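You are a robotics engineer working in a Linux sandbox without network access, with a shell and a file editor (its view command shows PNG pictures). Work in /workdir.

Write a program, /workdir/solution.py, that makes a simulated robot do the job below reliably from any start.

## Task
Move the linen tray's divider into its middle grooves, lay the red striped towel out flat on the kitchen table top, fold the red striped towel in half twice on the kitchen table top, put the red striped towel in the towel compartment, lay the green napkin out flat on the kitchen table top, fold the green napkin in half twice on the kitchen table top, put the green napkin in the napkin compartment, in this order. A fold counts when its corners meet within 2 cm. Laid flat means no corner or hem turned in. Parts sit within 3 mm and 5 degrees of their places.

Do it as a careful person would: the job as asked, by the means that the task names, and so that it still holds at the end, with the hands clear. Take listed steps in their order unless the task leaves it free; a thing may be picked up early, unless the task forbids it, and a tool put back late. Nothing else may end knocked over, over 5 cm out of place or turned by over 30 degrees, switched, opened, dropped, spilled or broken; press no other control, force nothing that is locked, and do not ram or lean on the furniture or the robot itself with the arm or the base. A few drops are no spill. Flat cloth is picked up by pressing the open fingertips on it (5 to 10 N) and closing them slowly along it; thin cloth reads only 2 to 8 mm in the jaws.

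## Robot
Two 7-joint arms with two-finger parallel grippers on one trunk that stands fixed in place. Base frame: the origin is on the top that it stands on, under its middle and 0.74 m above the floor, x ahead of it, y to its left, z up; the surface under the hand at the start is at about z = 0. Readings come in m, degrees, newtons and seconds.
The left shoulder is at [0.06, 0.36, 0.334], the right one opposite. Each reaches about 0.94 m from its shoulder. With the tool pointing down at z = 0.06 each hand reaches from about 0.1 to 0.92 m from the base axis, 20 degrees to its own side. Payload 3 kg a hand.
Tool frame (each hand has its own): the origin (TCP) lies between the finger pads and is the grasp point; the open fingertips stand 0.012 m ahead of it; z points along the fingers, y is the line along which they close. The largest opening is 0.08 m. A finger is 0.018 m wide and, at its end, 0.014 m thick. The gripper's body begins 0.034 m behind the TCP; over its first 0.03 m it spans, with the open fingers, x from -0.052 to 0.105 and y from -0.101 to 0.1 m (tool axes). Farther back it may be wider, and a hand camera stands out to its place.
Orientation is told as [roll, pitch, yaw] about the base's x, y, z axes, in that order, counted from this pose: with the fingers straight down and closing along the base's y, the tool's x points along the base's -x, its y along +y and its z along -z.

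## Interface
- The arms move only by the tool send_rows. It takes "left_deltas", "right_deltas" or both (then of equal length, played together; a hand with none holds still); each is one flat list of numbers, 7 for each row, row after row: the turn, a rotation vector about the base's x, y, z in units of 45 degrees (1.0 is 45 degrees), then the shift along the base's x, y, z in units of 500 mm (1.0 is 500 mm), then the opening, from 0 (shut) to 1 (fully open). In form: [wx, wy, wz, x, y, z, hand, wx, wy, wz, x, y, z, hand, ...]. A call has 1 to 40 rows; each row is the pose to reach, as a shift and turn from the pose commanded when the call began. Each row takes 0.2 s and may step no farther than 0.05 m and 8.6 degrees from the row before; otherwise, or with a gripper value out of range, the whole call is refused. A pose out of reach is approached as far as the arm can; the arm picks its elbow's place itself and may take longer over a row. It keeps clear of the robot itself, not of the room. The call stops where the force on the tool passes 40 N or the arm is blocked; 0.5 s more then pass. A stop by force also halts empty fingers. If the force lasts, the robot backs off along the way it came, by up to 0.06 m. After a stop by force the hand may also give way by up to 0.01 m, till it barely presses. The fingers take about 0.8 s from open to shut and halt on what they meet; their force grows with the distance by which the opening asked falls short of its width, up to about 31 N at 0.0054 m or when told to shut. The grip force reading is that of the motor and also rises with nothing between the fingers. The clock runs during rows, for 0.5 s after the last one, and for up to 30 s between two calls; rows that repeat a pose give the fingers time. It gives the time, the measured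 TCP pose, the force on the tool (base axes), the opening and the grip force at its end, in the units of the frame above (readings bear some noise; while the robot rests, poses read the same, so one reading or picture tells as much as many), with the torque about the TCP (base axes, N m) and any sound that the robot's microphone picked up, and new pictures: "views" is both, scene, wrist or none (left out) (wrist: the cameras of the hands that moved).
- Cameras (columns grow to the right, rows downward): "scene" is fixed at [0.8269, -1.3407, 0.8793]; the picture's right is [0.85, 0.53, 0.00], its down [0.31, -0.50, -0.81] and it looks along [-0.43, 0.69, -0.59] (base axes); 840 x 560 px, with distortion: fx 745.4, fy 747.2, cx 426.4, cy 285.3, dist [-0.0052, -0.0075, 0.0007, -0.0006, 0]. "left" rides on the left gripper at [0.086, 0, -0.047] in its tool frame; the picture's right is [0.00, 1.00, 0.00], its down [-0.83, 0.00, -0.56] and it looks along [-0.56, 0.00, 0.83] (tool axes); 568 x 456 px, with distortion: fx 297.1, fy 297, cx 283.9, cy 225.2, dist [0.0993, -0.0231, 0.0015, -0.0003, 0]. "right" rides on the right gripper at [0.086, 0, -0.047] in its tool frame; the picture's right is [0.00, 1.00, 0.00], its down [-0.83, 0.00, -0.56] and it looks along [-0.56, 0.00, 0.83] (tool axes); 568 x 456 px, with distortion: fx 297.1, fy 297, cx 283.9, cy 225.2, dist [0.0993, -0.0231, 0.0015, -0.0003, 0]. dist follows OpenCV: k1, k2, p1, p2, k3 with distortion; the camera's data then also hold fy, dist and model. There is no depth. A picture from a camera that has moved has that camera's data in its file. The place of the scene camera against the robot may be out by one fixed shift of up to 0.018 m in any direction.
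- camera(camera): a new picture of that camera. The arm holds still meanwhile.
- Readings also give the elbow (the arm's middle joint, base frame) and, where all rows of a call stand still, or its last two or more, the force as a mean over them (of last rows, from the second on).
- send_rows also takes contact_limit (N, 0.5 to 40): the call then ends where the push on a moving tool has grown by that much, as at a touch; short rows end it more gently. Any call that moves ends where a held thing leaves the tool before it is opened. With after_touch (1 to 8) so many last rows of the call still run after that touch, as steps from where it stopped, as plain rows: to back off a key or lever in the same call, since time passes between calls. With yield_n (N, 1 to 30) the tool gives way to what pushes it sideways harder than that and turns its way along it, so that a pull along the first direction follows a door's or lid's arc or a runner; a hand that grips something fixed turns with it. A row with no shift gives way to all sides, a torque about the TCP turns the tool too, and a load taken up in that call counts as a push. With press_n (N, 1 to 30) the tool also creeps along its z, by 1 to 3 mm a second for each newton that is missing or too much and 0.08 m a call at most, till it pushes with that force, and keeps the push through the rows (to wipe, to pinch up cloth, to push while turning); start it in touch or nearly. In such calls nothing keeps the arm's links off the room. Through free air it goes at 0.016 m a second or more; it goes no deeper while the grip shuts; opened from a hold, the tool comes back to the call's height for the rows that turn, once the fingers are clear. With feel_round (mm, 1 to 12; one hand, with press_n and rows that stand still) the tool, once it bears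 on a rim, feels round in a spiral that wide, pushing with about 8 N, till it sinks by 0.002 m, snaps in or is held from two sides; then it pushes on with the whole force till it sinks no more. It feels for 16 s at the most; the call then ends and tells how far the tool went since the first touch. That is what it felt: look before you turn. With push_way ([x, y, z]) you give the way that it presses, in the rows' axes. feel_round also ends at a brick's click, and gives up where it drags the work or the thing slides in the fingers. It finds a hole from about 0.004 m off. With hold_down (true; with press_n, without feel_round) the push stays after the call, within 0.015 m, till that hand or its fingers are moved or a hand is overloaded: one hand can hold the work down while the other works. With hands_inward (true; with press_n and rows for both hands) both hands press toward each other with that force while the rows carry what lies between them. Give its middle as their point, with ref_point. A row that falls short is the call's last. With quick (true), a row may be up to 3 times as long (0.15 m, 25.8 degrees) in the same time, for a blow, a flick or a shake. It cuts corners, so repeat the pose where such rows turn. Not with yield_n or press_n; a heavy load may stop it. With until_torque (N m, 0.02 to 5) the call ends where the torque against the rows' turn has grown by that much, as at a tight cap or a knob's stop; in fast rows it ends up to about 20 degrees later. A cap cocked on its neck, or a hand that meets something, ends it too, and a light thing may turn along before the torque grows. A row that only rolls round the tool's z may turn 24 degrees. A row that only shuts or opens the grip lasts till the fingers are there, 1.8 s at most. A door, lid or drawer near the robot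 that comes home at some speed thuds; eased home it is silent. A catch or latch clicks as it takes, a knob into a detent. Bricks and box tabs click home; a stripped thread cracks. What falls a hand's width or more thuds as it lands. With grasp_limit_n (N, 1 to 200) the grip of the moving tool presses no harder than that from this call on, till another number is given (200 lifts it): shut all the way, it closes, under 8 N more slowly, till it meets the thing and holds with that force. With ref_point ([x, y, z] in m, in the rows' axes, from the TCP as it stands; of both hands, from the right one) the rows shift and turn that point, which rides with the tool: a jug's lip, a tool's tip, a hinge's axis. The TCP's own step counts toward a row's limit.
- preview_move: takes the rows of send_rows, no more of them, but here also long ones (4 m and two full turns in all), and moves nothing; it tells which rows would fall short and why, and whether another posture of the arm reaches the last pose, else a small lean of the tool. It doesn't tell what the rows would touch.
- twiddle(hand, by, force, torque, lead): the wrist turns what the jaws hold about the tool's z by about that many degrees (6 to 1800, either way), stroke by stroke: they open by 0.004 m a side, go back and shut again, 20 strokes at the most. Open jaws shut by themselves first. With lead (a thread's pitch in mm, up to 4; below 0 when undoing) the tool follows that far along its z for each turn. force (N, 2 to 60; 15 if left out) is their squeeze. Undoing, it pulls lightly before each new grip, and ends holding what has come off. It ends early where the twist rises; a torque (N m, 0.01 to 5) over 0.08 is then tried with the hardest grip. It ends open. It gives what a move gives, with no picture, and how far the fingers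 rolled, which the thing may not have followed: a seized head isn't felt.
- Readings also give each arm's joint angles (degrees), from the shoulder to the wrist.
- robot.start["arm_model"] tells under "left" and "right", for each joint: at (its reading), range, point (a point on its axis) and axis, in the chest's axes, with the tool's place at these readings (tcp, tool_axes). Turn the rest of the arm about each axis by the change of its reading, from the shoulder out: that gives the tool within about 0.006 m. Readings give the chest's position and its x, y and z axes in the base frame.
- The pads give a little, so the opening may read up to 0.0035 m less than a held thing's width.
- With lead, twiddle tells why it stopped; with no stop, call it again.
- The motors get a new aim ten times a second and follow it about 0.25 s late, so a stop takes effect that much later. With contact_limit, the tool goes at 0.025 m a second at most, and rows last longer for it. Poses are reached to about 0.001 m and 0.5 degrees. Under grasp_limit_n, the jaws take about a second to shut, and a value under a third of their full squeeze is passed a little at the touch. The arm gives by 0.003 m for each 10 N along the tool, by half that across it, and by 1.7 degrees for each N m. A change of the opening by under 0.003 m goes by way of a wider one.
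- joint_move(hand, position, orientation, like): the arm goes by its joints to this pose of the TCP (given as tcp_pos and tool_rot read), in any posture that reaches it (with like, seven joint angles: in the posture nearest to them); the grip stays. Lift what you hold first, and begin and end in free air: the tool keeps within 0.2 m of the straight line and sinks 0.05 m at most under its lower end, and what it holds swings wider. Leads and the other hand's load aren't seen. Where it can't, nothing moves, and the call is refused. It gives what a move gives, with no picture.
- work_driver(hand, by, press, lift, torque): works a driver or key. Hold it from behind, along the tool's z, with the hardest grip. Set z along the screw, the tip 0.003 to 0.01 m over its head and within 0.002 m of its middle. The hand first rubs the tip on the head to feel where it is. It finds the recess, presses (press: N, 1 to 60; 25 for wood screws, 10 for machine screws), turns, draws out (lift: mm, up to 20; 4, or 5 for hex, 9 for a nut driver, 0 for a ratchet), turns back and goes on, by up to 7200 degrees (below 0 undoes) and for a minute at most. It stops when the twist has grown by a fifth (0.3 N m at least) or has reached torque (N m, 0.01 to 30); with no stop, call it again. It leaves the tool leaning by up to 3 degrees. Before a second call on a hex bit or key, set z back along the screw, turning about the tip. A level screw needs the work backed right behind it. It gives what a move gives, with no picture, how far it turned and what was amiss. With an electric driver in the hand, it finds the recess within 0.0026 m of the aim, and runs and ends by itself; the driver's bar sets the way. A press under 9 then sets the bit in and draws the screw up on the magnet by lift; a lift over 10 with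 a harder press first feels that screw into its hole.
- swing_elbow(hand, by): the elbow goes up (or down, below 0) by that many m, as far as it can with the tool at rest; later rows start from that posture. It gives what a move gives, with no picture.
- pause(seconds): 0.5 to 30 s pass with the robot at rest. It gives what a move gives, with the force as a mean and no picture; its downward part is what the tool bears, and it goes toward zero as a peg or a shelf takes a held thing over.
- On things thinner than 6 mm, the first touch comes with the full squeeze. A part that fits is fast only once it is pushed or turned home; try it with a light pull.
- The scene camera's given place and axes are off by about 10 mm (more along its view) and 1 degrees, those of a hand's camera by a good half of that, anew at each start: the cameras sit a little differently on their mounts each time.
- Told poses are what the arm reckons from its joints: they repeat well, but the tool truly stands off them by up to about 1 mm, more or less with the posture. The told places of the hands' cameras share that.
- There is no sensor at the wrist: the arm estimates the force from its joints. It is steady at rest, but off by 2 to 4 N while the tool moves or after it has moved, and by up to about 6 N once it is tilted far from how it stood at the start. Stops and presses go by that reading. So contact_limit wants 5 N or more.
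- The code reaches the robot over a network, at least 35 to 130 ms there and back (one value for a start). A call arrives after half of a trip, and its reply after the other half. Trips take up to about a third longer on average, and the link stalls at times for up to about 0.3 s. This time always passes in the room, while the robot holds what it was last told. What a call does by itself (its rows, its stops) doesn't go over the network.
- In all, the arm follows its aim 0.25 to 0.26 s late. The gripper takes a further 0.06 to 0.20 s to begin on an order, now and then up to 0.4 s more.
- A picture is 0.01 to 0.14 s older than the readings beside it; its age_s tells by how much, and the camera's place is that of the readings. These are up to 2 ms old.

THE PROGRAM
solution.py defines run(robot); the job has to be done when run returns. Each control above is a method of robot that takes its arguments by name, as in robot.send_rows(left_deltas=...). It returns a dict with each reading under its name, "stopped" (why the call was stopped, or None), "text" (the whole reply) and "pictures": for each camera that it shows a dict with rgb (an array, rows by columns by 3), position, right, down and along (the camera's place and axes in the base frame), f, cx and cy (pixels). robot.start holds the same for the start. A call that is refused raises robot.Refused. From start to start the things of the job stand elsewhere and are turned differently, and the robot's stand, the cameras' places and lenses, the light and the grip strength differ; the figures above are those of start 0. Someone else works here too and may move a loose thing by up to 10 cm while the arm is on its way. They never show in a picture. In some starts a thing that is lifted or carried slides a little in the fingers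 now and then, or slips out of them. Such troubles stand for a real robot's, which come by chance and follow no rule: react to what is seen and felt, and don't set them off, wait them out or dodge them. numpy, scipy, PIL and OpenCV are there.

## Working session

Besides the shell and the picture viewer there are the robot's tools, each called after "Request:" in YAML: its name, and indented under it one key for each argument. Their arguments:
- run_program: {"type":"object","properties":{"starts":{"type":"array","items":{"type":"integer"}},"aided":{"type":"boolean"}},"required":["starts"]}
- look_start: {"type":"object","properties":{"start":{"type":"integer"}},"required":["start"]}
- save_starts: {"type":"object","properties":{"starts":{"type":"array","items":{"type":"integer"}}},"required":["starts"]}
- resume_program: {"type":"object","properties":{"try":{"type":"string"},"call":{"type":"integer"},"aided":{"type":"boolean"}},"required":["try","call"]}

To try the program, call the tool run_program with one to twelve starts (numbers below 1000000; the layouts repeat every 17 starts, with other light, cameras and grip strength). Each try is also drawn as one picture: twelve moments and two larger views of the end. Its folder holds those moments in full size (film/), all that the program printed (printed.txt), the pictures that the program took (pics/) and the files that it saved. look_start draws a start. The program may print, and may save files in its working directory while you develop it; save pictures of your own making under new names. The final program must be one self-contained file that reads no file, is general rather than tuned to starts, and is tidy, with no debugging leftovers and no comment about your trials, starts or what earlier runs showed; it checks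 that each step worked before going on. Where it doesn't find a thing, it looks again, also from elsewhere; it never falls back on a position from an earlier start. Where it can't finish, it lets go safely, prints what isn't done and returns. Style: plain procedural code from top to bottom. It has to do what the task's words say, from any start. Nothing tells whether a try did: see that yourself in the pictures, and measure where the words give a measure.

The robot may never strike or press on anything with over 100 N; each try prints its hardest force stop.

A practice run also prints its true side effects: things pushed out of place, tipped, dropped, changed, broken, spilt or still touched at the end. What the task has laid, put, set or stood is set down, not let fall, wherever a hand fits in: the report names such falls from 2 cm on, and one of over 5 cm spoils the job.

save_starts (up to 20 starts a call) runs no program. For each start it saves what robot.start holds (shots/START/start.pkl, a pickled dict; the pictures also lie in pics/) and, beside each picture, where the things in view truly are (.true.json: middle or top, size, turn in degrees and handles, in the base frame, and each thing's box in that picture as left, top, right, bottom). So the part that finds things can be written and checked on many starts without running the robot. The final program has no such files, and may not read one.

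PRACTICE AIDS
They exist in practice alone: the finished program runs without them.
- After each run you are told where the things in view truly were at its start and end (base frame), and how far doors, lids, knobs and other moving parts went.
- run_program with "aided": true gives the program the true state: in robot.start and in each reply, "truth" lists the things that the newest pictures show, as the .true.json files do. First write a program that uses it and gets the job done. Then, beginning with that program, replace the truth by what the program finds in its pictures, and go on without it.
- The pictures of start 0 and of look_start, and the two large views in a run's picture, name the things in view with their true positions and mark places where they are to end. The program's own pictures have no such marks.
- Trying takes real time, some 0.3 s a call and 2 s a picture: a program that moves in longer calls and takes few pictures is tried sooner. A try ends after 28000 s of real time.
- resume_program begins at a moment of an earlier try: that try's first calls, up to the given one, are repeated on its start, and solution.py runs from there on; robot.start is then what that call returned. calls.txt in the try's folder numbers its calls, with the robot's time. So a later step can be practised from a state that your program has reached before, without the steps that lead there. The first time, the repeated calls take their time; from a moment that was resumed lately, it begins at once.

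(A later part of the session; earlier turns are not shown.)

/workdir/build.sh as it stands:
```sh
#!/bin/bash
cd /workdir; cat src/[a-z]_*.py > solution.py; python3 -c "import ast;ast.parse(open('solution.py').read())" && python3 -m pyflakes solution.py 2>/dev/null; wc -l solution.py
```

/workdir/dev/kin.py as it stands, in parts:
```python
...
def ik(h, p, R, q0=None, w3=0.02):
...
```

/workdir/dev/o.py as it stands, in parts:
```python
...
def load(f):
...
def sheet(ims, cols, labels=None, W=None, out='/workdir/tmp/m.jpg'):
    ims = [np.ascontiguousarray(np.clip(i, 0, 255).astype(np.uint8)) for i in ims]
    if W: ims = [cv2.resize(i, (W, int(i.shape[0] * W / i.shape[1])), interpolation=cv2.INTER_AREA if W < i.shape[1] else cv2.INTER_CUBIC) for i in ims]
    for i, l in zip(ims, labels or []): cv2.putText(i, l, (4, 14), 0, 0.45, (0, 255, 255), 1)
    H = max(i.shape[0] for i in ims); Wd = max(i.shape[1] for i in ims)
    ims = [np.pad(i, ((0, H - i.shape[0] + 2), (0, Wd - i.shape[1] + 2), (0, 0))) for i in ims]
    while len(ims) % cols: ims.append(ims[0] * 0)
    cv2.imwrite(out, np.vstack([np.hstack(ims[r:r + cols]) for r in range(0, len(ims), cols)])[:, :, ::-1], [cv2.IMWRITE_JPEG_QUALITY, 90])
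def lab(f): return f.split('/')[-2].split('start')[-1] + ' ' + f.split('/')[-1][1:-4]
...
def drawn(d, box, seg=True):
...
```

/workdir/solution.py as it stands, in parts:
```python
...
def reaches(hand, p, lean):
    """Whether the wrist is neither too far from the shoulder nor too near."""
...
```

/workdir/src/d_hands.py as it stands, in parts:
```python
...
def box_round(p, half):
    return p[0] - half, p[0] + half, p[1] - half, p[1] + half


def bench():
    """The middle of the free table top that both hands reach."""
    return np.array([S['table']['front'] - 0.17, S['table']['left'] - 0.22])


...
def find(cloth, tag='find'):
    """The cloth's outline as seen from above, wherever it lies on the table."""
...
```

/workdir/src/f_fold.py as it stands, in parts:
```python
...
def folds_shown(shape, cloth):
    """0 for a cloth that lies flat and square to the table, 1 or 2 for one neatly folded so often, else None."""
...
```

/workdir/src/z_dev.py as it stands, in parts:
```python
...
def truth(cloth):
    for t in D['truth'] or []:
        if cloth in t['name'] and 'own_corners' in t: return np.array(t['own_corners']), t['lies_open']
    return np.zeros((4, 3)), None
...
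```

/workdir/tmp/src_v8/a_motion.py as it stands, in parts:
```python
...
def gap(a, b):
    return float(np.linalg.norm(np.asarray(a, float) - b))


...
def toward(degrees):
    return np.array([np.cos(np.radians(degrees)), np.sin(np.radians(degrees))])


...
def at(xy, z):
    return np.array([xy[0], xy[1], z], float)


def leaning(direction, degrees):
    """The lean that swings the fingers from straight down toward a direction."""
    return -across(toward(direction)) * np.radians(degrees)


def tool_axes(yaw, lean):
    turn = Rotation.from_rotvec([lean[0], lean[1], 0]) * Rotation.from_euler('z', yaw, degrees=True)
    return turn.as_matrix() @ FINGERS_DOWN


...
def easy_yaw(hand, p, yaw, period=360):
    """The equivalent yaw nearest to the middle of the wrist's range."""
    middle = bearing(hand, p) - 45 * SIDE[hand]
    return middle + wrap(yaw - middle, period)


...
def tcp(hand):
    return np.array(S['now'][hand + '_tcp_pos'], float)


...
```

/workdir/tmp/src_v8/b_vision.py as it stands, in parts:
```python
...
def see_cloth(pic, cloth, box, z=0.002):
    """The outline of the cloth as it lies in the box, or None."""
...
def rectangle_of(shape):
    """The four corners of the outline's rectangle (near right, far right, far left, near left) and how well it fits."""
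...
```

```bash
cd /workdir/dev; cat > c1.py <<'E'
import o,sys,glob,numpy as np
from o import *
run=int(sys.argv[1])
for k in range(17):
    fs=sorted(glob.glob(f'/workdir/runs/{run:03d}_start{k}/s*.pkl'))
    for i,f in enumerate(fs):
        if f.endswith('left_hung.pkl'):
            j=max(m for m in range(i) if fs[m].endswith('find.pkl'))
            d=load(fs[j])
            for cloth in('towel','napkin'):
                c,op=truth(cloth)
                if op is None or c[:,1].min()<0.03 or op<0.8: continue
                sh=see_cloth(d['pic'],cloth,box_round(bench(),0.33)); q=rectangle_of(sh)['quad']
                idx=[np.argmin(np.linalg.norm(c[:,:2]-p,axis=1)) for p in q]; c=c[idx]
                h=load(f); ch=truth(cloth)[0][idx]
                print(k,cloth[0],op,'vis-true',np.round((q-c[:,:2])*1000).astype(int).tolist(),'z',np.round(c[:,2]*1000).astype(int).tolist(),'sides',[round(gap(c[a],c[(a+1)%4])*1000) for a in range(4)],
                  'mid err near/far',np.round([(q[0,1]+q[3,1]-c[0,1]-c[3,1])*500,(q[1,1]+q[2,1]-c[1,1]-c[2,1])*500],1),
                  'hang len near',[round(gap(tcp('right'),ch[a])*1000) for a in (0,3)],'far',[round(gap(tcp('left'),ch[a])*1000) for a in (1,2)])
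E
python c1.py 14
```

```text
1 n 0.99 vis-true [[-7, 2], [5, -14], [1, -3], [3, -1]] z [12, 16, 1, 1] sides [314, 306, 325, 323] mid err near/far [ 0.3 -8.5] hang len near [158, 157] far [150, 160]
2 t 1.0 vis-true [[-1, -1], [1, -1], [1, 8], [-5, 1]] z [8, 1, 1, 5] sides [316, 421, 308, 428] mid err near/far [-0.1  3.1] hang len near [214, 206] far [212, 204]
6 t 1.0 vis-true [[3, 3], [2, -6], [2, 1], [-2, 5]] z [3, 11, 1, 11] sides [314, 427, 313, 430] mid err near/far [ 3.7 -2.4] hang len near [213, 203] far [206, 215]
7 n 0.99 vis-true [[-10, -6], [-5, -3], [-2, -2], [-10, 9]] z [18, 1, 1, 12] sides [320, 321, 318, 304] mid err near/far [ 1.3 -2.4] hang len near [156, 147] far [157, 162]
7 t 0.96 vis-true [[-3, -2], [-1, -2], [20, 48], [-5, 10]] z [9, 1, 1, 7] sides [314, 370, 293, 424] mid err near/far [ 3.7 22.9] hang len near [213, 204] far [213, 199]
8 t 1.0 vis-true [[0, 1], [-6, 0], [-3, 3], [-1, -3]] z [5, 1, 1, 2] sides [314, 429, 315, 431] mid err near/far [-0.9  1.3] hang len near [212, 208] far [211, 214]
9 n 0.85 vis-true [[-13, 1], [3, 2], [18, 56], [-16, 18]] z [1, 1, 2, 10] sides [289, 219, 282, 291] mid err near/far [ 9.5 29.2] hang len near [157, 133] far [142, 175]
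10 t 0.99 vis-true [[0, 2], [-1, -4], [-1, 2], [-1, 0]] z [8, 1, 1, 1] sides [314, 425, 316, 434] mid err near/far [ 0.8 -0.9] hang len near [213, 209] far [210, 214]
10 t 0.94 vis-true [[2, -1], [2, -9], [11, 6], [-7, 5]] z [5, 1, 1, 21] sides [314, 421, 302, 376] mid err near/far [ 2.2 -1.6] hang len near [176, 209] far [206, 210]
11 n 0.97 vis-true [[-6, 1], [-2, -2], [0, 1], [-20, 6]] z [4, 2, 1, 2] sides [323, 316, 292, 314] mid err near/far [ 3.4 -0.5] hang len near [160, 153] far [157, 159]
```

```bash
cd /workdir/dev; python o.py raw 3 560 ../runs/014_start6/s040_left_hung.pkl ../runs/014_start6/s042_right_hover.pkl ../runs/014_start6/s043_left_hover.pkl ../runs/014_start7/s03[0-4]_*.pkl ../runs/014_start7/s03[7-9]*.pkl | head; ls ../runs/014_start7/s03* ../runs/014_start7/s04[0-2]*
```

```text
../runs/014_start7/s030_right_hover.pkl
../runs/014_start7/s031_left_hover.pkl
../runs/014_start7/s032_right_two.pkl
../runs/014_start7/s033_right_two.pkl
../runs/014_start7/s034_left_hung.pkl
../runs/014_start7/s035_left_find.pkl
../runs/014_start7/s036_left_tray.pkl
../runs/014_start7/s037_left_div.pkl
../runs/014_start7/s038_left_tray.pkl
../runs/014_start7/s039_left_tray.pkl
../runs/014_start7/s040_right_hover.pkl
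../runs/014_start7/s041_left_hover.pkl
../runs/014_start7/s042_left_plow.pkl
```

View /workdir/tmp/m.jpg

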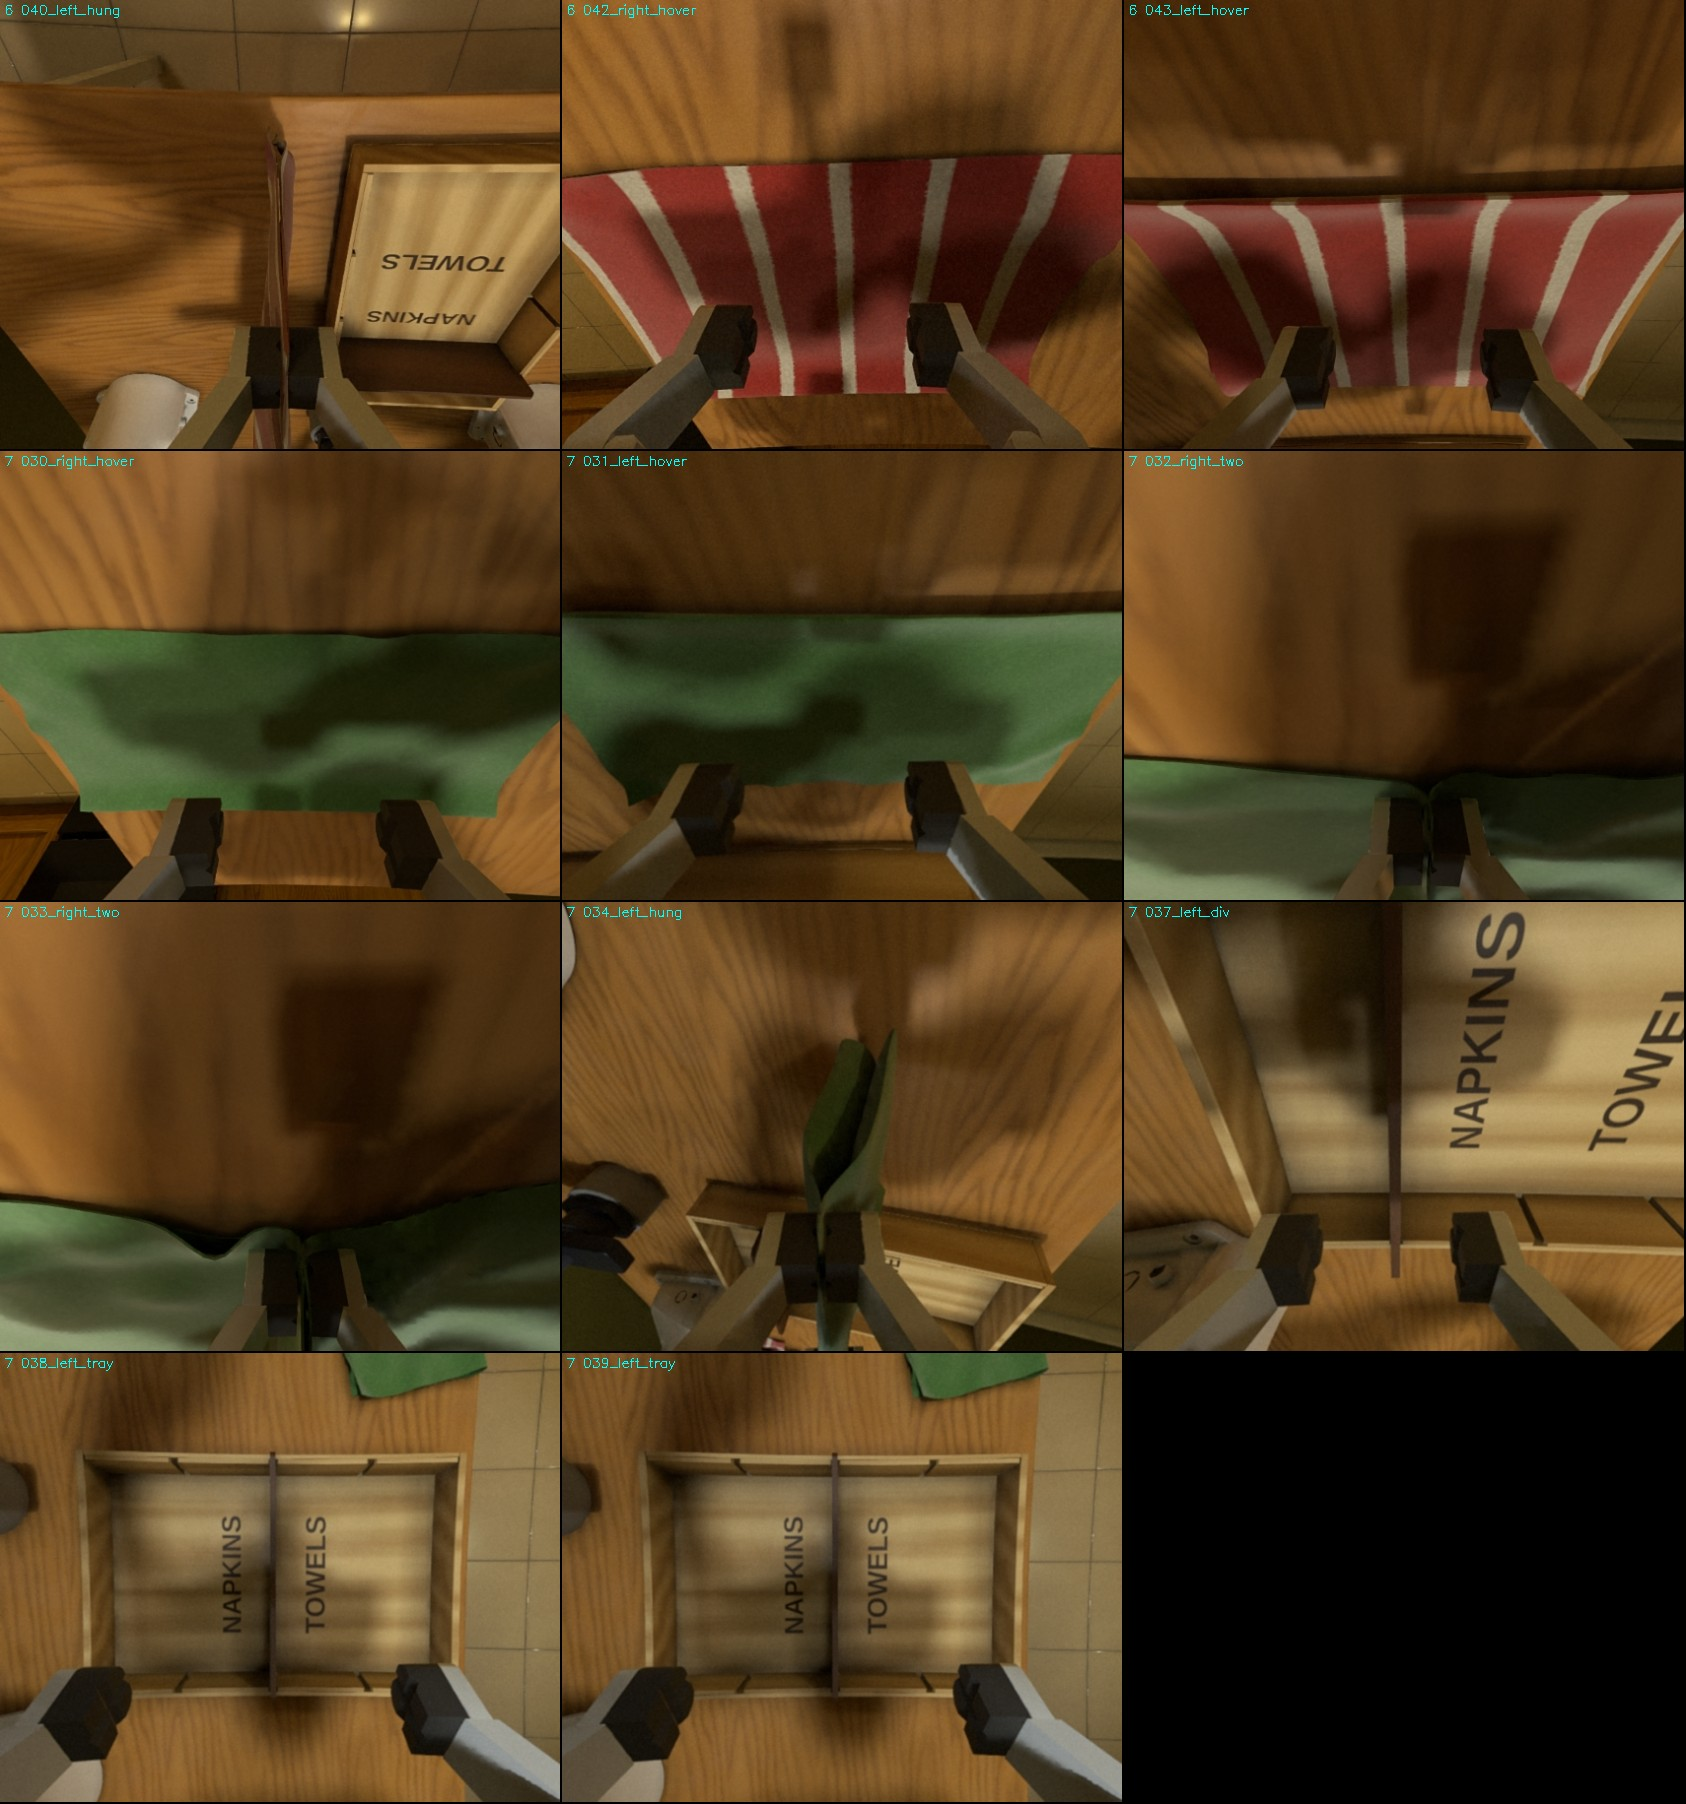

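```bash
cd /workdir/dev; python kin.py | head -4; cat > k1.py <<'E'
import o,kin,numpy as np
from o import *
def q_of(h,w):
    return kin.ik(h,w[0],tool_axes(w[1],w[2]))
def g(ws):
    (ql,el),(qr,er)=q_of('left',ws['left']),q_of('right',ws['right'])
    return kin.gap(ql,qr),round(el),round(er),np.round(ql).astype(int).tolist(),np.round(qr).astype(int).tolist()
def ab(middle,direction,span,z,tilt):
    ws={}
    for hand,yaw in (('right',direction),('left',direction-180)):
        p=at(np.array(middle)-span/2*toward(yaw),z)
        ws[hand]=(p,easy_yaw(hand,p,yaw),leaning(yaw,tilt))
    return ws
print('towel f1')
for d,z in ((0,0.014),(0,0.05),(0,0.1),(0,0.15),(0,.25),(10,0.08),(20,.12),(30,.16),(45,.22),(60,.25)):
    print(d,z,g(ab((0.43,0.30),d,0.285,z,0)))
for span in (0.18,0.13):
  for mx,my in ((0.5,0.21),(0.44,0.21),(0.5,0.3),(0.44,0.3)):
    for d in (0,180):
      for tilt in (0,-5,5,10):
        r=g(ab((mx,my),d,span,0.014,tilt)); print(span,mx,my,d,tilt,r[:3])
E
python k1.py
```

```text
-0.21538461786056845 -0.22366796442461595 -0.1949
(np.float64(0.005), 'l7', 'fing')
[0.41952911 0.29234958 0.54764231]
0.24 0.014 L err 0 q [ -68.   20.   19.  164. -108.    7.  -31.] back -0.06 
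towel f1
0 0.014 ((np.float64(0.06), 'base', 'cam'), 0, 0, [7, 31, 0, 131, 0, 18, -173], [71, 52, 0, 88, 0, 40, 71])
0 0.05 ((np.float64(0.06), 'base', 'cam'), 0, 0, [7, 25, 0, 133, 0, 22, -173], [71, 48, 0, 90, 0, 42, 71])
0 0.1 ((np.float64(0.046), 'fore', 'l7'), 0, 0, [7, 18, 0, 134, 0, 28, -173], [71, 43, 0, 91, 0, 47, 71])
0 0.15 ((np.float64(0.029), 'fore', 'l7'), 0, 0, [7, 11, 0, 134, 0, 34, -173], [71, 38, 0, 91, 0, 51, 71])
0 0.25 ((np.float64(-0.011), 'fore', 'l7'), 0, 0, [7, 1, 0, 131, 0, 49, -173], [71, 31, 0, 87, 0, 62, 71])
10 0.08 ((np.float64(0.058), 'fore', 'l7'), 0, 0, [4, 20, 0, 135, 0, 25, -166], [70, 41, 0, 97, 0, 42, 60])
20 0.12 ((np.float64(0.059), 'fore', 'l7'), 0, 0, [1, 14, 0, 137, 0, 29, -159], [69, 34, 0, 103, 0, 43, 49])
30 0.16 ((np.float64(0.066), 'fore', 'l7'), 0, 0, [-1, 7, 0, 139, 0, 34, -151], [67, 27, 0, 107, 0, 46, 37])
45 0.22 ((np.float64(0.088), 'fore', 'l7'), 0, 0, [-5, -3, 0, 141, 0, 43, -140], [64, 19, 0, 110, 0, 51, 19])
60 0.25 ((np.float64(0.097), 'wr', 'l7'), 0, 0, [-8, -11, 0, 144, 0, 47, -128], [61, 16, 0, 110, 0, 54, 1])
0.18 0.5 0.21 0 0 ((np.float64(-0.027), 'fore', 'l7'), 0, 0)
0.18 0.5 0.21 0 -5 ((np.float64(-0.058), 'fore', 'l7'), 0, 0)
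0.18 0.5 0.21 0 5 ((np.float64(0.007), 'fore', 'l7'), 0, 0)
0.18 0.5 0.21 0 10 ((np.float64(0.043), 'fore', 'l7'), 0, 0)
0.18 0.5 0.21 180 0 ((np.float64(-0.009), 'l7', 'wr'), 0, 0)
0.18 0.5 0.21 180 -5 ((np.float64(-0.037), 'l7', 'wr'), 0, 0)
0.18 0.5 0.21 180 5 ((np.float64(0.024), 'l7', 'wr'), 0, 0)
0.18 0.5 0.21 180 10 ((np.float64(0.058), 'l7', 'wr'), 0, 3)
0.18 0.44 0.21 0 0 ((np.float64(-0.019), 'fore', 'l7'), 0, 0)
0.18 0.44 0.21 0 -5 ((np.float64(-0.051), 'fore', 'l7'), 0, 0)
0.18 0.44 0.21 0 5 ((np.float64(0.017), 'fore', 'l7'), 0, 0)
0.18 0.44 0.21 0 10 ((np.float64(0.048), 'wr', 'wr'), 0, 0)
0.18 0.44 0.21 180 0 ((np.float64(-0.005), 'l7', 'wr'), 0, 0)
0.18 0.44 0.21 180 -5 ((np.float64(-0.031), 'l7', 'wr'), 0, 0)
0.18 0.44 0.21 180 5 ((np.float64(0.027), 'l7', 'wr'), 0, 0)
0.18 0.44 0.21 180 10 ((np.float64(0.061), 'l7', 'wr'), 0, 0)
0.18 0.5 0.3 0 0 ((np.float64(-0.034), 'fore', 'l7'), 0, 0)
0.18 0.5 0.3 0 -5 ((np.float64(-0.07), 'fore', 'l7'), 0, 0)
0.18 0.5 0.3 0 5 ((np.float64(0.002), 'fore', 'l7'), 0, 0)
0.18 0.5 0.3 0 10 ((np.float64(0.04), 'fore', 'l7'), 0, 0)
0.18 0.5 0.3 180 0 ((np.float64(-0.004), 'l7', 'wr'), 0, 33)
0.18 0.5 0.3 180 -5 ((np.float64(-0.02), 'l7', 'wr'), 0, 26)
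0.18 0.5 0.3 180 5 ((np.float64(0.017), 'l7', 'wr'), 0, 39)
0.18 0.5 0.3 180 10 ((np.float64(0.04), 'l7', 'wr'), 0, 46)
0.18 0.44 0.3 0 0 ((np.float64(-0.025), 'fore', 'l7'), 0, 0)
0.18 0.44 0.3 0 -5 ((np.float64(-0.062), 'fore', 'l7'), 0, 0)
0.18 0.44 0.3 0 5 ((np.float64(0.013), 'fore', 'l7'), 0, 0)
0.18 0.44 0.3 0 10 ((np.float64(0.044), 'wr', 'wr'), 0, 0)
0.18 0.44 0.3 180 0 ((np.float64(-0.001), 'l7', 'wr'), 0, 8)
0.18 0.44 0.3 180 -5 ((np.float64(-0.026), 'l7', 'wr'), 0, 2)
0.18 0.44 0.3 180 5 ((np.float64(0.026), 'l7', 'wr'), 0, 14)
0.18 0.44 0.3 180 10 ((np.float64(0.054), 'l7', 'wr'), 0, 21)
0.13 0.5 0.21 0 0 ((np.float64(-0.063), 'fore', 'l7'), 0, 0)
0.13 0.5 0.21 0 -5 ((np.float64(-0.095), 'wr', 'l7'), 0, 0)
0.13 0.5 0.21 0 5 ((np.float64(-0.034), 'fore', 'l7'), 0, 0)
0.13 0.5 0.21 0 10 ((np.float64(0.003), 'fore', 'l7'), 0, 0)
0.13 0.5 0.21 180 0 ((np.float64(-0.051), 'l7', 'wr'), 0, 0)
0.13 0.5 0.21 180 -5 ((np.float64(-0.06), 'l7', 'wr'), 0, 0)
0.13 0.5 0.21 180 5 ((np.float64(-0.022), 'l7', 'wr'), 0, 0)
0.13 0.5 0.21 180 10 ((np.float64(0.012), 'l7', 'wr'), 0, 0)
0.13 0.44 0.21 0 0 ((np.float64(-0.063), 'wr', 'l7'), 0, 0)
0.13 0.44 0.21 0 -5 ((np.float64(-0.096), 'wr', 'l7'), 0, 0)
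0.13 0.44 0.21 0 5 ((np.float64(-0.026), 'fore', 'l7'), 0, 0)
0.13 0.44 0.21 0 10 ((np.float64(0.01), 'wr', 'wr'), 0, 0)
0.13 0.44 0.21 180 0 ((np.float64(-0.045), 'l7', 'wr'), 0, 0)
0.13 0.44 0.21 180 -5 ((np.float64(-0.054), 'l7', 'wr'), 0, 0)
0.13 0.44 0.21 180 5 ((np.float64(-0.019), 'l7', 'wr'), 0, 0)
0.13 0.44 0.21 180 10 ((np.float64(0.014), 'l7', 'wr'), 0, 0)
0.13 0.5 0.3 0 0 ((np.float64(-0.076), 'fore', 'l7'), 0, 0)
0.13 0.5 0.3 0 -5 ((np.float64(-0.092), 'fore', 'l7'), 0, 0)
0.13 0.5 0.3 0 5 ((np.float64(-0.04), 'fore', 'l7'), 0, 0)
0.13 0.5 0.3 0 10 ((np.float64(-0.002), 'fore', 'l7'), 0, 0)
0.13 0.5 0.3 180 0 ((np.float64(-0.03), 'l7', 'wr'), 0, 22)
0.13 0.5 0.3 180 -5 ((np.float64(-0.035), 'l7', 'wr'), 0, 16)
0.13 0.5 0.3 180 5 ((np.float64(-0.014), 'l7', 'wr'), 0, 29)
0.13 0.5 0.3 180 10 ((np.float64(0.007), 'l7', 'wr'), 0, 36)
0.13 0.44 0.3 0 0 ((np.float64(-0.068), 'fore', 'l7'), 0, 0)
0.13 0.44 0.3 0 -5 ((np.float64(-0.092), 'wr', 'l7'), 0, 0)
0.13 0.44 0.3 0 5 ((np.float64(-0.032), 'fore', 'l7'), 0, 0)
0.13 0.44 0.3 0 10 ((np.float64(0.004), 'wr', 'wr'), 0, 0)
0.13 0.44 0.3 180 0 ((np.float64(-0.038), 'l7', 'wr'), 0, 0)
0.13 0.44 0.3 180 -5 ((np.float64(-0.048), 'l7', 'wr'), 0, 0)
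0.13 0.44 0.3 180 5 ((np.float64(-0.013), 'l7', 'wr'), 0, 5)
0.13 0.44 0.3 180 10 ((np.float64(0.016), 'l7', 'wr'), 0, 11)
```

```bash
cd /workdir/dev; grep -h -E "near the other|meet the other" ../runs/01[234]_start*/log.txt | sed 's/F\[[^]]*\]//g; s/w0[.0-9]* g[0-9]* //g' | awk '{ $1="";$2="";$3=""; print}' | sed 's/stopped in row [0-9]* of [0-9]*//' | cut -c1-330 | sort | uniq | awk 'NR%6==1' | head -14
```

```text
   !! out of reach ['left hand out of reach, approached as far as the arm can: row 1 (row 1: the arm would meet the other arm; short by 0.014 m and 0.0 degrees)'] R [0.517, 0.225, 0.146] [0, 0, 71] q[36, 49, 21, 75, -18, 59, -10] L [0.578, 0.401, 0.228] [0, 0, -108] q[-131, -4, 126, 131, 5, 45, -117]
   !! out of reach ['left hand out of reach, approached as far as the arm can: row 1 (row 1: the arm would meet the other arm; short by 0.031 m and 4.0 degrees)'] L [0.36, 0.368, 0.066] [0, -11, -118] q[-119, -4, 122, 166, 44, 21, -157] R [0.33, 0.167, 0.28] [2, 5, 23] q[32, 13, 31, 110, -2, 60, 41]
   !! out of reach ['left hand out of reach, approached as far as the arm can: row 3 (row 3: the arm would meet the other arm; short by 0.009 m and 0.0 degrees)'] L [0.474, 0.287, 0.191] [0, 0, -168] q[-103, 20, 110, 150, -31, 41, -135]
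   !! out of reach ['right hand out of reach, approached as far as the arm can: row 2 (row 2: the arm would meet the other arm; short by 0.03 m and 8.0 degrees)'] R [0.33, 0.166, 0.28] [3, 6, 23] q[17, 17, 47, 110, -6, 61, 44]
   !! out of reach ['right hand out of reach, approached as far as the arm can: row 9 (row 9: the arm would meet the other arm; short by 0.009 m and 2.0 degrees)'] R [0.359, 0.172, 0.323] [1, 10, 9] q[19, 18, 43, 100, -3, 70, 53]
   !! stopped in row 22 (left hand): the arm was blocked (arm near the other arm); the commanded pose is now the mea [] R [0.312, 0.286, 0.171] [0, 0, 9] q[-80, -42, 141, 90, 29, 57, 42] L [0.584, 0.336, 0.263] [-1, -2, -162] q[-5, 2, 7, 125, 0, 55, -159]
   !! stopped in row 22 (left hand): the arm was blocked (arm near the other arm); the commanded pose is now the mea [] R [0.312, 0.287, 0.17] [0, 0, 9] q[-80, -42, 141, 90, 29, 57, 42] L [0.583, 0.336, 0.263] [0, -2, -162] q[-4, 2, 7, 126, 0, 54, -160]
   !! stopped in row 23 (left hand): the arm was blocked (arm near the other arm); the commanded pose is now the mea [] R [0.311, 0.288, 0.17] [0, 0, 9] q[-79, -43, 140, 89, 31, 58, 41] L [0.583, 0.336, 0.263] [0, -2, -162] q[-4, 2, 6, 126, 0, 54, -160]
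   !! stopped in row 23 (left hand): the arm was blocked (arm near the other arm); the commanded pose is now the mea [] R [0.312, 0.287, 0.17] [0, 0, 9] q[-79, -43, 140, 90, 31, 57, 42] L [0.583, 0.336, 0.263] [0, -3, -162] q[-4, 2, 7, 126, 0, 55, -160]
   !! stopped in row 24 (left hand): the arm was blocked (arm near the other arm); the commanded pose is now the mea [] R [0.302, 0.314, 0.163] [0, 0, 4] q[-80, -47, 141, 83, 31, 60, 49] L [0.585, 0.338, 0.256] [0, 0, -173] q[8, 1, -5, 127, 0, 51, -171]
   !! stopped in row 24 (left hand): the arm was blocked (arm near the other arm); the commanded pose is now the mea [] R [0.312, 0.281, 0.165] [0, 0, 1] q[-78, -42, 139, 92, 31, 56, 49] L [0.587, 0.285, 0.258] [0, -1, -175] q[-2, 3, 11, 125, 0, 52, -166]
   !! stopped in row 25 (left hand): the arm was blocked (arm near the other arm); the commanded pose is now the mea [] R [0.311, 0.282, 0.164] [0, 0, 0] q[-79, -43, 140, 91, 31, 57, 50] L [0.588, 0.284, 0.258] [0, -1, -176] q[-3, 3, 11, 125, 0, 52, -167]
   !! stopped in row 25 (left hand): the arm was blocked (arm near the other arm); the commanded pose is now the mea [] R [0.311, 0.283, 0.165] [0, 0, 0] q[-80, -42, 141, 91, 30, 56, 51] L [0.587, 0.285, 0.258] [0, -1, -175] q[-3, 3, 11, 126, 0, 52, -167]
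   !! stopped in row 25 (left hand): the arm was blocked (arm near the other arm); the commanded pose is now the mea [] R [0.312, 0.281, 0.165] [0, 0, 0] q[-80, -42, 141, 91, 30, 56, 50] L [0.587, 0.284, 0.258] [0, -1, -175] q[-2, 3, 11, 125, 0, 52, -167]
```

```bash
cd /workdir; ./build.sh; diff <(cat runs/014_start6/solution.py) solution.py | head -60; cd dev; cat > k2.py <<'E'
import o,kin,numpy as np
from o import *
def q_of(h,w): return kin.ik(h,w[0],tool_axes(w[1],w[2]))
def g(ws):
    (ql,el),(qr,er)=q_of('left',ws['left']),q_of('right',ws['right'])
    a=kin.gap(ql,qr); return f"{a[0]*1000:4.0f}{a[1][0]}{a[2][0]}"+(f'!{el:.0f}/{er:.0f}' if max(el,er)>2 else '')+('' if all(reaches(h,w[0],w[2]) for h,w in ws.items()) else 'R')
def ab(middle,direction,span,z,tr,tl):
    ws={}
    for hand,yaw,t in (('right',direction,tr),('left',direction-180,tl)):
        p=at(np.array(middle)-span/2*toward(yaw),z)
        ws[hand]=(p,easy_yaw(hand,p,yaw),leaning(yaw,t))
    return ws
path=[(0.30,0.014),(0.30,0.1),(0.30,0.25),(0.22,0.16),(0.15,0.25),(0.065,0.25),(0.125,0.207),(0.17,0.18),(0.25,0.11),(0.33,0.04),(0.36,0.02),(0.36,0.07)]
for tr,tl in ((0,0),(0,10),(0,18),(6,10),(10,10),(10,0),(14,6)):
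    print(tr,tl,[g(ab((0.437,y),0,0.285,z,tr,tl)) for y,z in path])
print('fold2')
for span,ym in ((0.18,0.253),(0.13,0.227),(0.13,0.27)):
  for t in (5,8,11,14):
    print(span,ym,t,[g(ab((x,ym),90,span,z,t,t)) for x,z in ((0.44,0.014),(0.44,0.2),(0.55,0.2),(0.65,0.2),(0.65,0.07),(0.55,0.05),(0.43,0.02))])
print('tray')
for span in (0.18,0.13):
  for t in (5,8,11):
    print(span,t,[g(ab((x,-0.097),90,span,z,t,t)) for x,z in ((0.37,0.2),(0.30,0.17),(0.22,0.06),(0.19,0.03),(0.45,0.12),(0.52,0.03))])
E
python k2.py
```

```text
1636 solution.py
0 0 ['  66fl', '  44fl', ' -12fl', '  33fl', '  22fl', '  46fl', '  38fl', '  35fl', '  44fl', '  58bc', '  52bw', '  52bw']
0 10 ['  67bc', '  62sw', '   8fl', '  54fl', '  38fl', '  60fl', '  55fl', '  55fl', '  69fl', '  58bc', '  52bw', '  52bw']
0 18 ['  67bc', '  62sw', '  20fl', '  70fl', '  49fl', '  72fl', '  68fl', '  69fl', '  86fl', '  58bc', '  52bw', '  52bw']
6 10 ['  62bc', '  52sw', '  26fl', '  76fl', '  56fl', '  79fl', '  75fl', '  75fl', '  81sw', '  53bc', '  39bw', '  39bw']
10 10 ['  59bc', '  48sw', '  38fl', '  92fl', '  63el', '  91fl', '  86el', '  88el', '  79sw', '  50bc', '  33bw', '  32bw']
10 0 ['  59bc', '  48sw', '  20fl', '  71fl', '  54fl', '  77fl', '  72fl', '  71fl', '  80sw', '  50bc', '  33bw', '  32bw']
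14 6 ['  57bc', '  45sw', '  46el', '  89ul', '  68el', '  97el', '  91el', '  95el', '  76ul', '  46bw', '  27bw', '  26bw']
fold2
0.18 0.253 5 ['  81cc', '  81cc', '  81cc', '  75wwR', '  73wwR', '  78wl', '  81cc']
0.18 0.253 8 ['  87cc', '  87cc', '  87cc', '  87cc', '  87cc', '  87cc', '  87cc']
0.18 0.253 11 ['  94cc', '  94cc', '  94cc', '  94cc', '  94cc', '  94cc', '  94cc']
0.18 0.253 14 [' 101cc', ' 101cc', ' 101cc', ' 101cc', ' 101cc', ' 101cc', ' 101cc']
0.13 0.227 5 ['  31cc', '  31cc', '  31cc', '  31ccR', '  30wwR', '  31cc', '  31cc']
0.13 0.227 8 ['  37cc', '  37cc', '  37cc', '  37cc', '  37cc', '  37cc', '  37cc']
0.13 0.227 11 ['  44cc', '  44cc', '  44cc', '  44cc', '  44cc', '  44cc', '  44cc']
0.13 0.227 14 ['  51cc', '  51cc', '  51cc', '  51cc', '  51cc', '  51cc', '  51cc']
0.13 0.27 5 ['  31cc', '  31cc', '  31cc', '  31ccR', '  30wwR', '  31cc', '  31cc']
0.13 0.27 8 ['  37cc', '  37cc', '  37cc', '  37ccR', '  37ccR', '  37cc', '  37cc']
0.13 0.27 11 ['  44cc', '  44cc', '  44cc', '  44ccR', '  44ccR', '  44cc', '  44cc']
0.13 0.27 14 ['  51cc', '  51cc', '  51cc', '  51ccR', '  51ccR', '  51cc', '  51cc']
tray
0.18 5 ['  81ccR', '  81ccR', '  48lwR', '  23lwR', '  81cc', '  81cc']
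0.18 8 ['  87ccR', '  87ccR', '  50lwR', '  41lwR', '  87cc', '  87cc']
0.18 11 ['  94ccR', '  94ccR', '  64lwR', '  62lwR', '  94cc', '  94cc']
0.13 5 ['  31cc', '  31ccR', '  22lwR', ' -16lwR', '  31cc', '  31cc']
0.13 8 ['  37cc', '  37ccR', '  12lwR', '  -4lwR', '  37cc', '  37cc']
0.13 11 ['  44ccR', '  44ccR', '  20lwR', '  15lwR', '  44cc', '  44cc']
```

```bash
cd /workdir/dev; cat > c2.py <<'E'
import o,sys,glob,numpy as np
from o import *
run=int(sys.argv[1]); lo=float(sys.argv[2]); ims=[];labs=[]
for k in range(17):
    fs=sorted(glob.glob(f'/workdir/runs/{run:03d}_start{k}/s*find.pkl')); last=None
    for f in fs:
        d=load(f)
        for cloth in('towel','napkin'):
            c,op=truth(cloth)
            if op is None or c[:,1].min()<0.03 or op<lo or (last is not None and np.abs(last-c).max()<0.003): continue
            last=c
            sh=see_cloth(d['pic'],cloth,box_round(bench(),0.33))
            if sh is None: continue
            r=rectangle_of(sh)
            ims.append(drawn(d,(0.22,0.68,0.04,0.56),False)); labs.append(f"{lab(f)[:6]} {op} m{np.round(r['missing']*1000).astype(int).tolist()} s{r['stray']*1000:.0f} {r['length']*1000:.0f}x{r['depth']*1000:.0f} F{folds_shown(sh,cloth)}".replace(', ',','))
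print(len(ims)); sheet(ims[:36],6,labs,330)
E
python c2.py 14 0.93
```

```text
13
```

View /workdir/tmp/m.jpg

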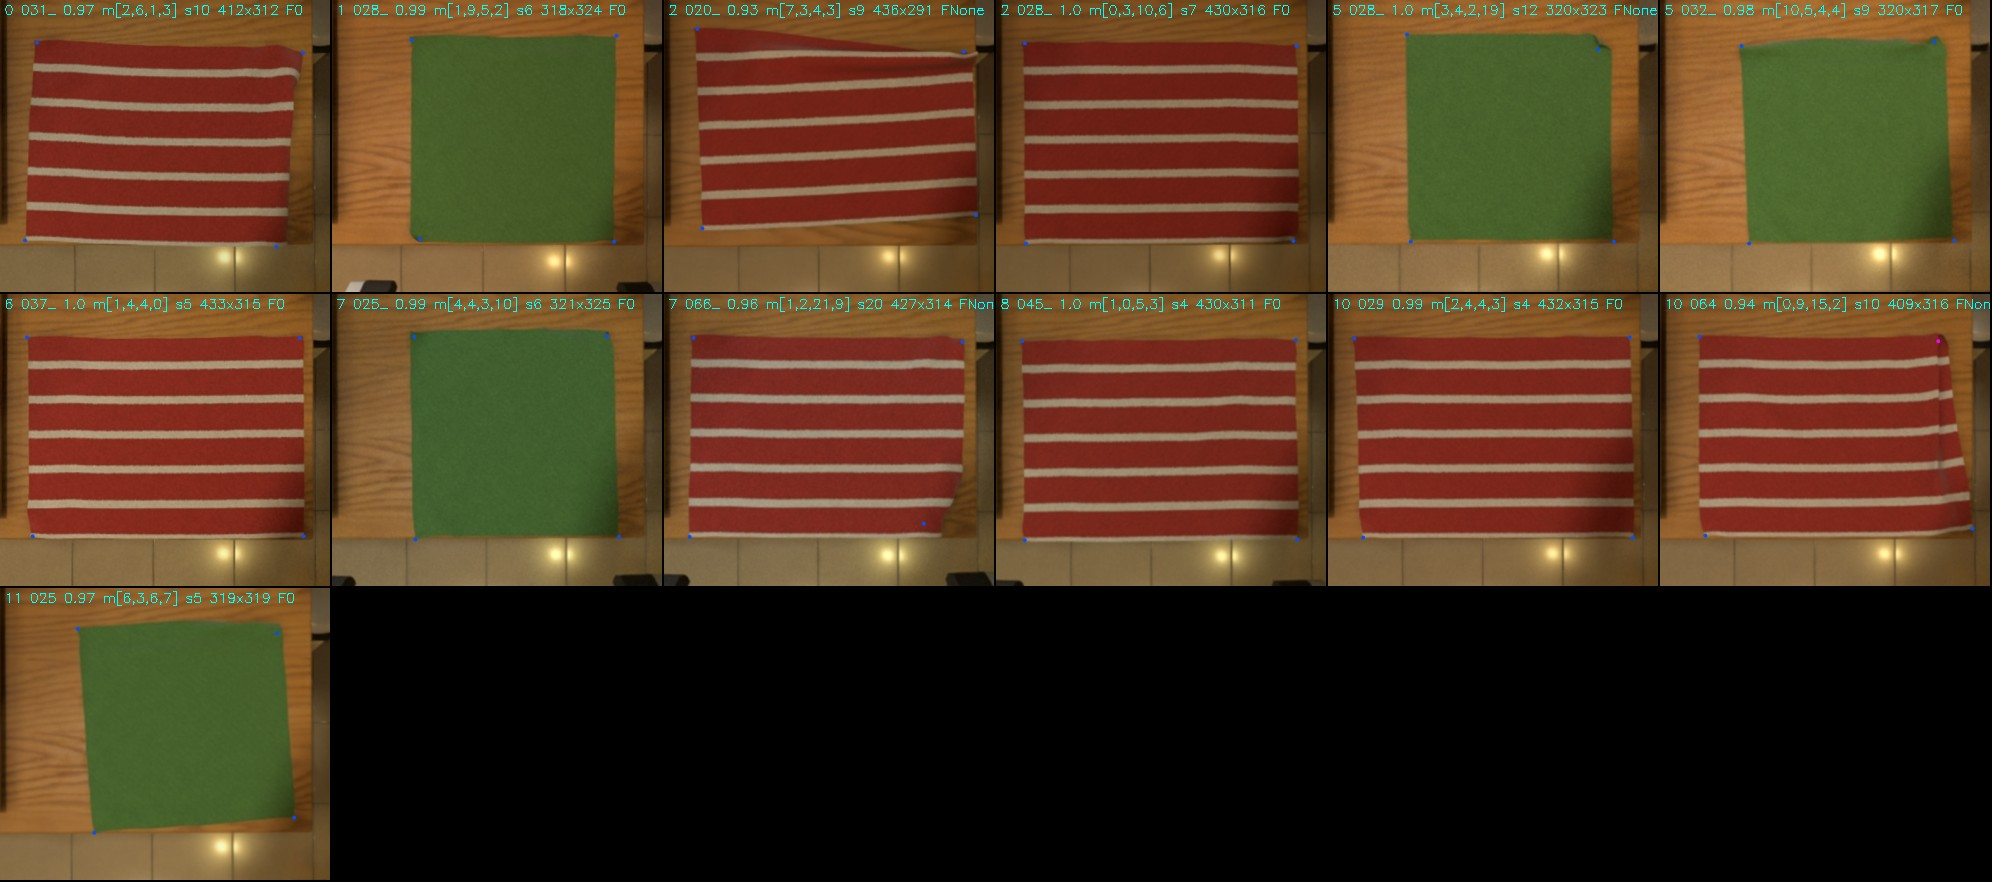

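```bash
cd /workdir/dev; cat > c3.py <<'E'
import o,sys,glob,numpy as np
from o import *
run=int(sys.argv[1])
for k in range(17):
    fs=sorted(glob.glob(f'/workdir/runs/{run:03d}_start{k}/s*.pkl'))
    for i,f in enumerate(fs):
        if f.endswith('right_out.pkl'):
            row=[]; idx=None
            for g in [f,fs[i+1]]+[x for x in fs[i+2:i+7] if x.endswith('find.pkl')][:2]:
                d=load(g)
                if idx is None:
                    cloth=max(('towel','napkin'),key=lambda c:truth(c)[0][:,2].max()); c=truth(cloth)[0]
                    low=np.argsort(c[:,2])[:2]; hi=np.argsort(c[:,2])[2:]
                    idx=[*low[np.argsort(c[low,1])],*hi[np.argsort(c[hi,1])]]
                c,op=truth(cloth); c=(c[idx]*1000).astype(int)
                row.append(f"{op} "+str(c.tolist() if len(row)>=2 else c[:2].tolist()).replace(' ',''))
            print(k,cloth[0],' | '.join(row))
E
python c3.py 14
```

```text
0 t 0.09 [[299,109,40],[300,498,37]] | 0.84 [[358,105,12],[359,521,2]] | 0.8 [[358,105,12],[363,523,3],[605,100,-53],[625,480,-46]] | 0.97 [[287,98,11],[303,517,2],[599,79,1],[609,475,5]]
1 n 0.09 [[287,172,50],[283,492,56]] | 0.84 [[369,170,15],[366,491,1]] | 0.77 [[373,168,15],[366,491,1],[617,183,-74],[602,482,-71]] | 0.99 [[283,165,12],[276,488,1],[597,178,16],[601,484,1]]
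2 t 0.06 [[282,89,36],[291,511,44]] | 0.88 [[339,99,9],[371,526,5]] | 0.86 [[340,99,10],[374,527,5],[613,85,-36],[612,492,-64]] | 1.0 [[288,85,8],[292,513,5],[604,87,1],[600,508,1]]
2 t 0.08 [[278,95,37],[246,394,52]] | 0.78 [[346,86,12],[348,415,20]] | 0.79 [[347,85,12],[348,414,18],[641,104,-31],[622,416,-34]]
3 n 0.13 [[294,162,50],[289,476,57]] | 0.83 [[366,160,11],[390,453,1]] | 0.8 [[366,160,11],[390,453,1],[611,193,-50],[616,491,-59]]
5 n 0.1 [[291,168,40],[261,462,71]] | 0.86 [[347,164,1],[384,465,16]] | 0.82 [[348,164,1],[384,465,16],[626,168,-62],[615,480,-69]] | 1.0 [[274,164,1],[297,465,14],[601,170,2],[601,490,1]]
6 t 0.1 [[306,80,36],[281,507,43]] | 0.93 [[352,81,4],[350,511,11]] | 0.86 [[352,81,4],[353,512,11],[608,94,-53],[619,517,-53]] | 1.0 [[288,82,3],[289,512,11],[602,91,11],[602,518,1]]
7 n 0.1 [[291,160,58],[273,459,63]] | 0.81 [[379,160,18],[378,465,12]] | 0.76 [[380,160,19],[378,464,12],[631,177,-82],[612,485,-79]] | 0.99 [[287,169,18],[286,473,12],[607,171,1],[603,492,1]]
7 t 0.1 [[304,110,37],[290,520,45]] | 0.88 [[361,106,9],[354,532,8]] | 0.86 [[361,106,9],[354,531,9],[608,111,-57],[609,452,0]] | 0.96 [[289,86,9],[295,510,7],[603,80,1],[582,449,1]]
8 t 0.1 [[302,83,37],[302,509,40]] | 0.9 [[360,77,5],[358,508,1]] | 0.83 [[360,77,5],[358,508,1],[609,86,-50],[618,509,-55]] | 1.0 [[294,81,5],[292,512,2],[608,85,1],[607,514,1]]
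9 n 0.09 [[296,236,31],[283,454,60]] | 0.67 [[345,229,1],[408,479,1]] | 0.64 [[345,229,1],[408,479,1],[601,208,-30],[603,454,-42]] | 0.67 [[330,227,1],[404,481,1],[600,217,-32],[608,465,-32]]
9 n 0.12 [[300,182,66],[257,464,74]] | 0.74 [[388,186,1],[378,476,11]] | 0.71 [[388,187,1],[378,475,12],[594,205,-50],[590,406,1]] | 0.85 [[287,173,1],[293,464,10],[576,162,1],[562,381,2]]
10 t 0.1 [[278,83,50],[276,503,39]] | 0.9 [[360,75,9],[345,511,1]] | 0.88 [[360,76,10],[345,511,1],[605,105,-50],[620,521,-41]] | 0.99 [[290,81,8],[288,515,1],[604,95,1],[604,520,1]]
10 t 0.09 [[295,126,35],[244,494,46]] | 0.82 [[341,123,7],[346,501,22]] | 0.83 [[343,121,5],[346,502,22],[608,138,-31],[626,489,-19]] | 0.94 [[287,102,5],[294,478,21],[601,111,1],[590,532,1]]
11 n 0.1 [[272,163,52],[279,475,67]] | 0.85 [[349,157,5],[366,469,5]] | 0.83 [[349,157,5],[367,469,5],[601,170,-43],[618,483,-45]] | 0.97 [[284,162,4],[291,476,2],[606,188,2],[582,503,1]]
11 n 0.09 [[269,201,67],[232,487,63]] | 0.82 [[378,200,25],[348,502,6]]
```

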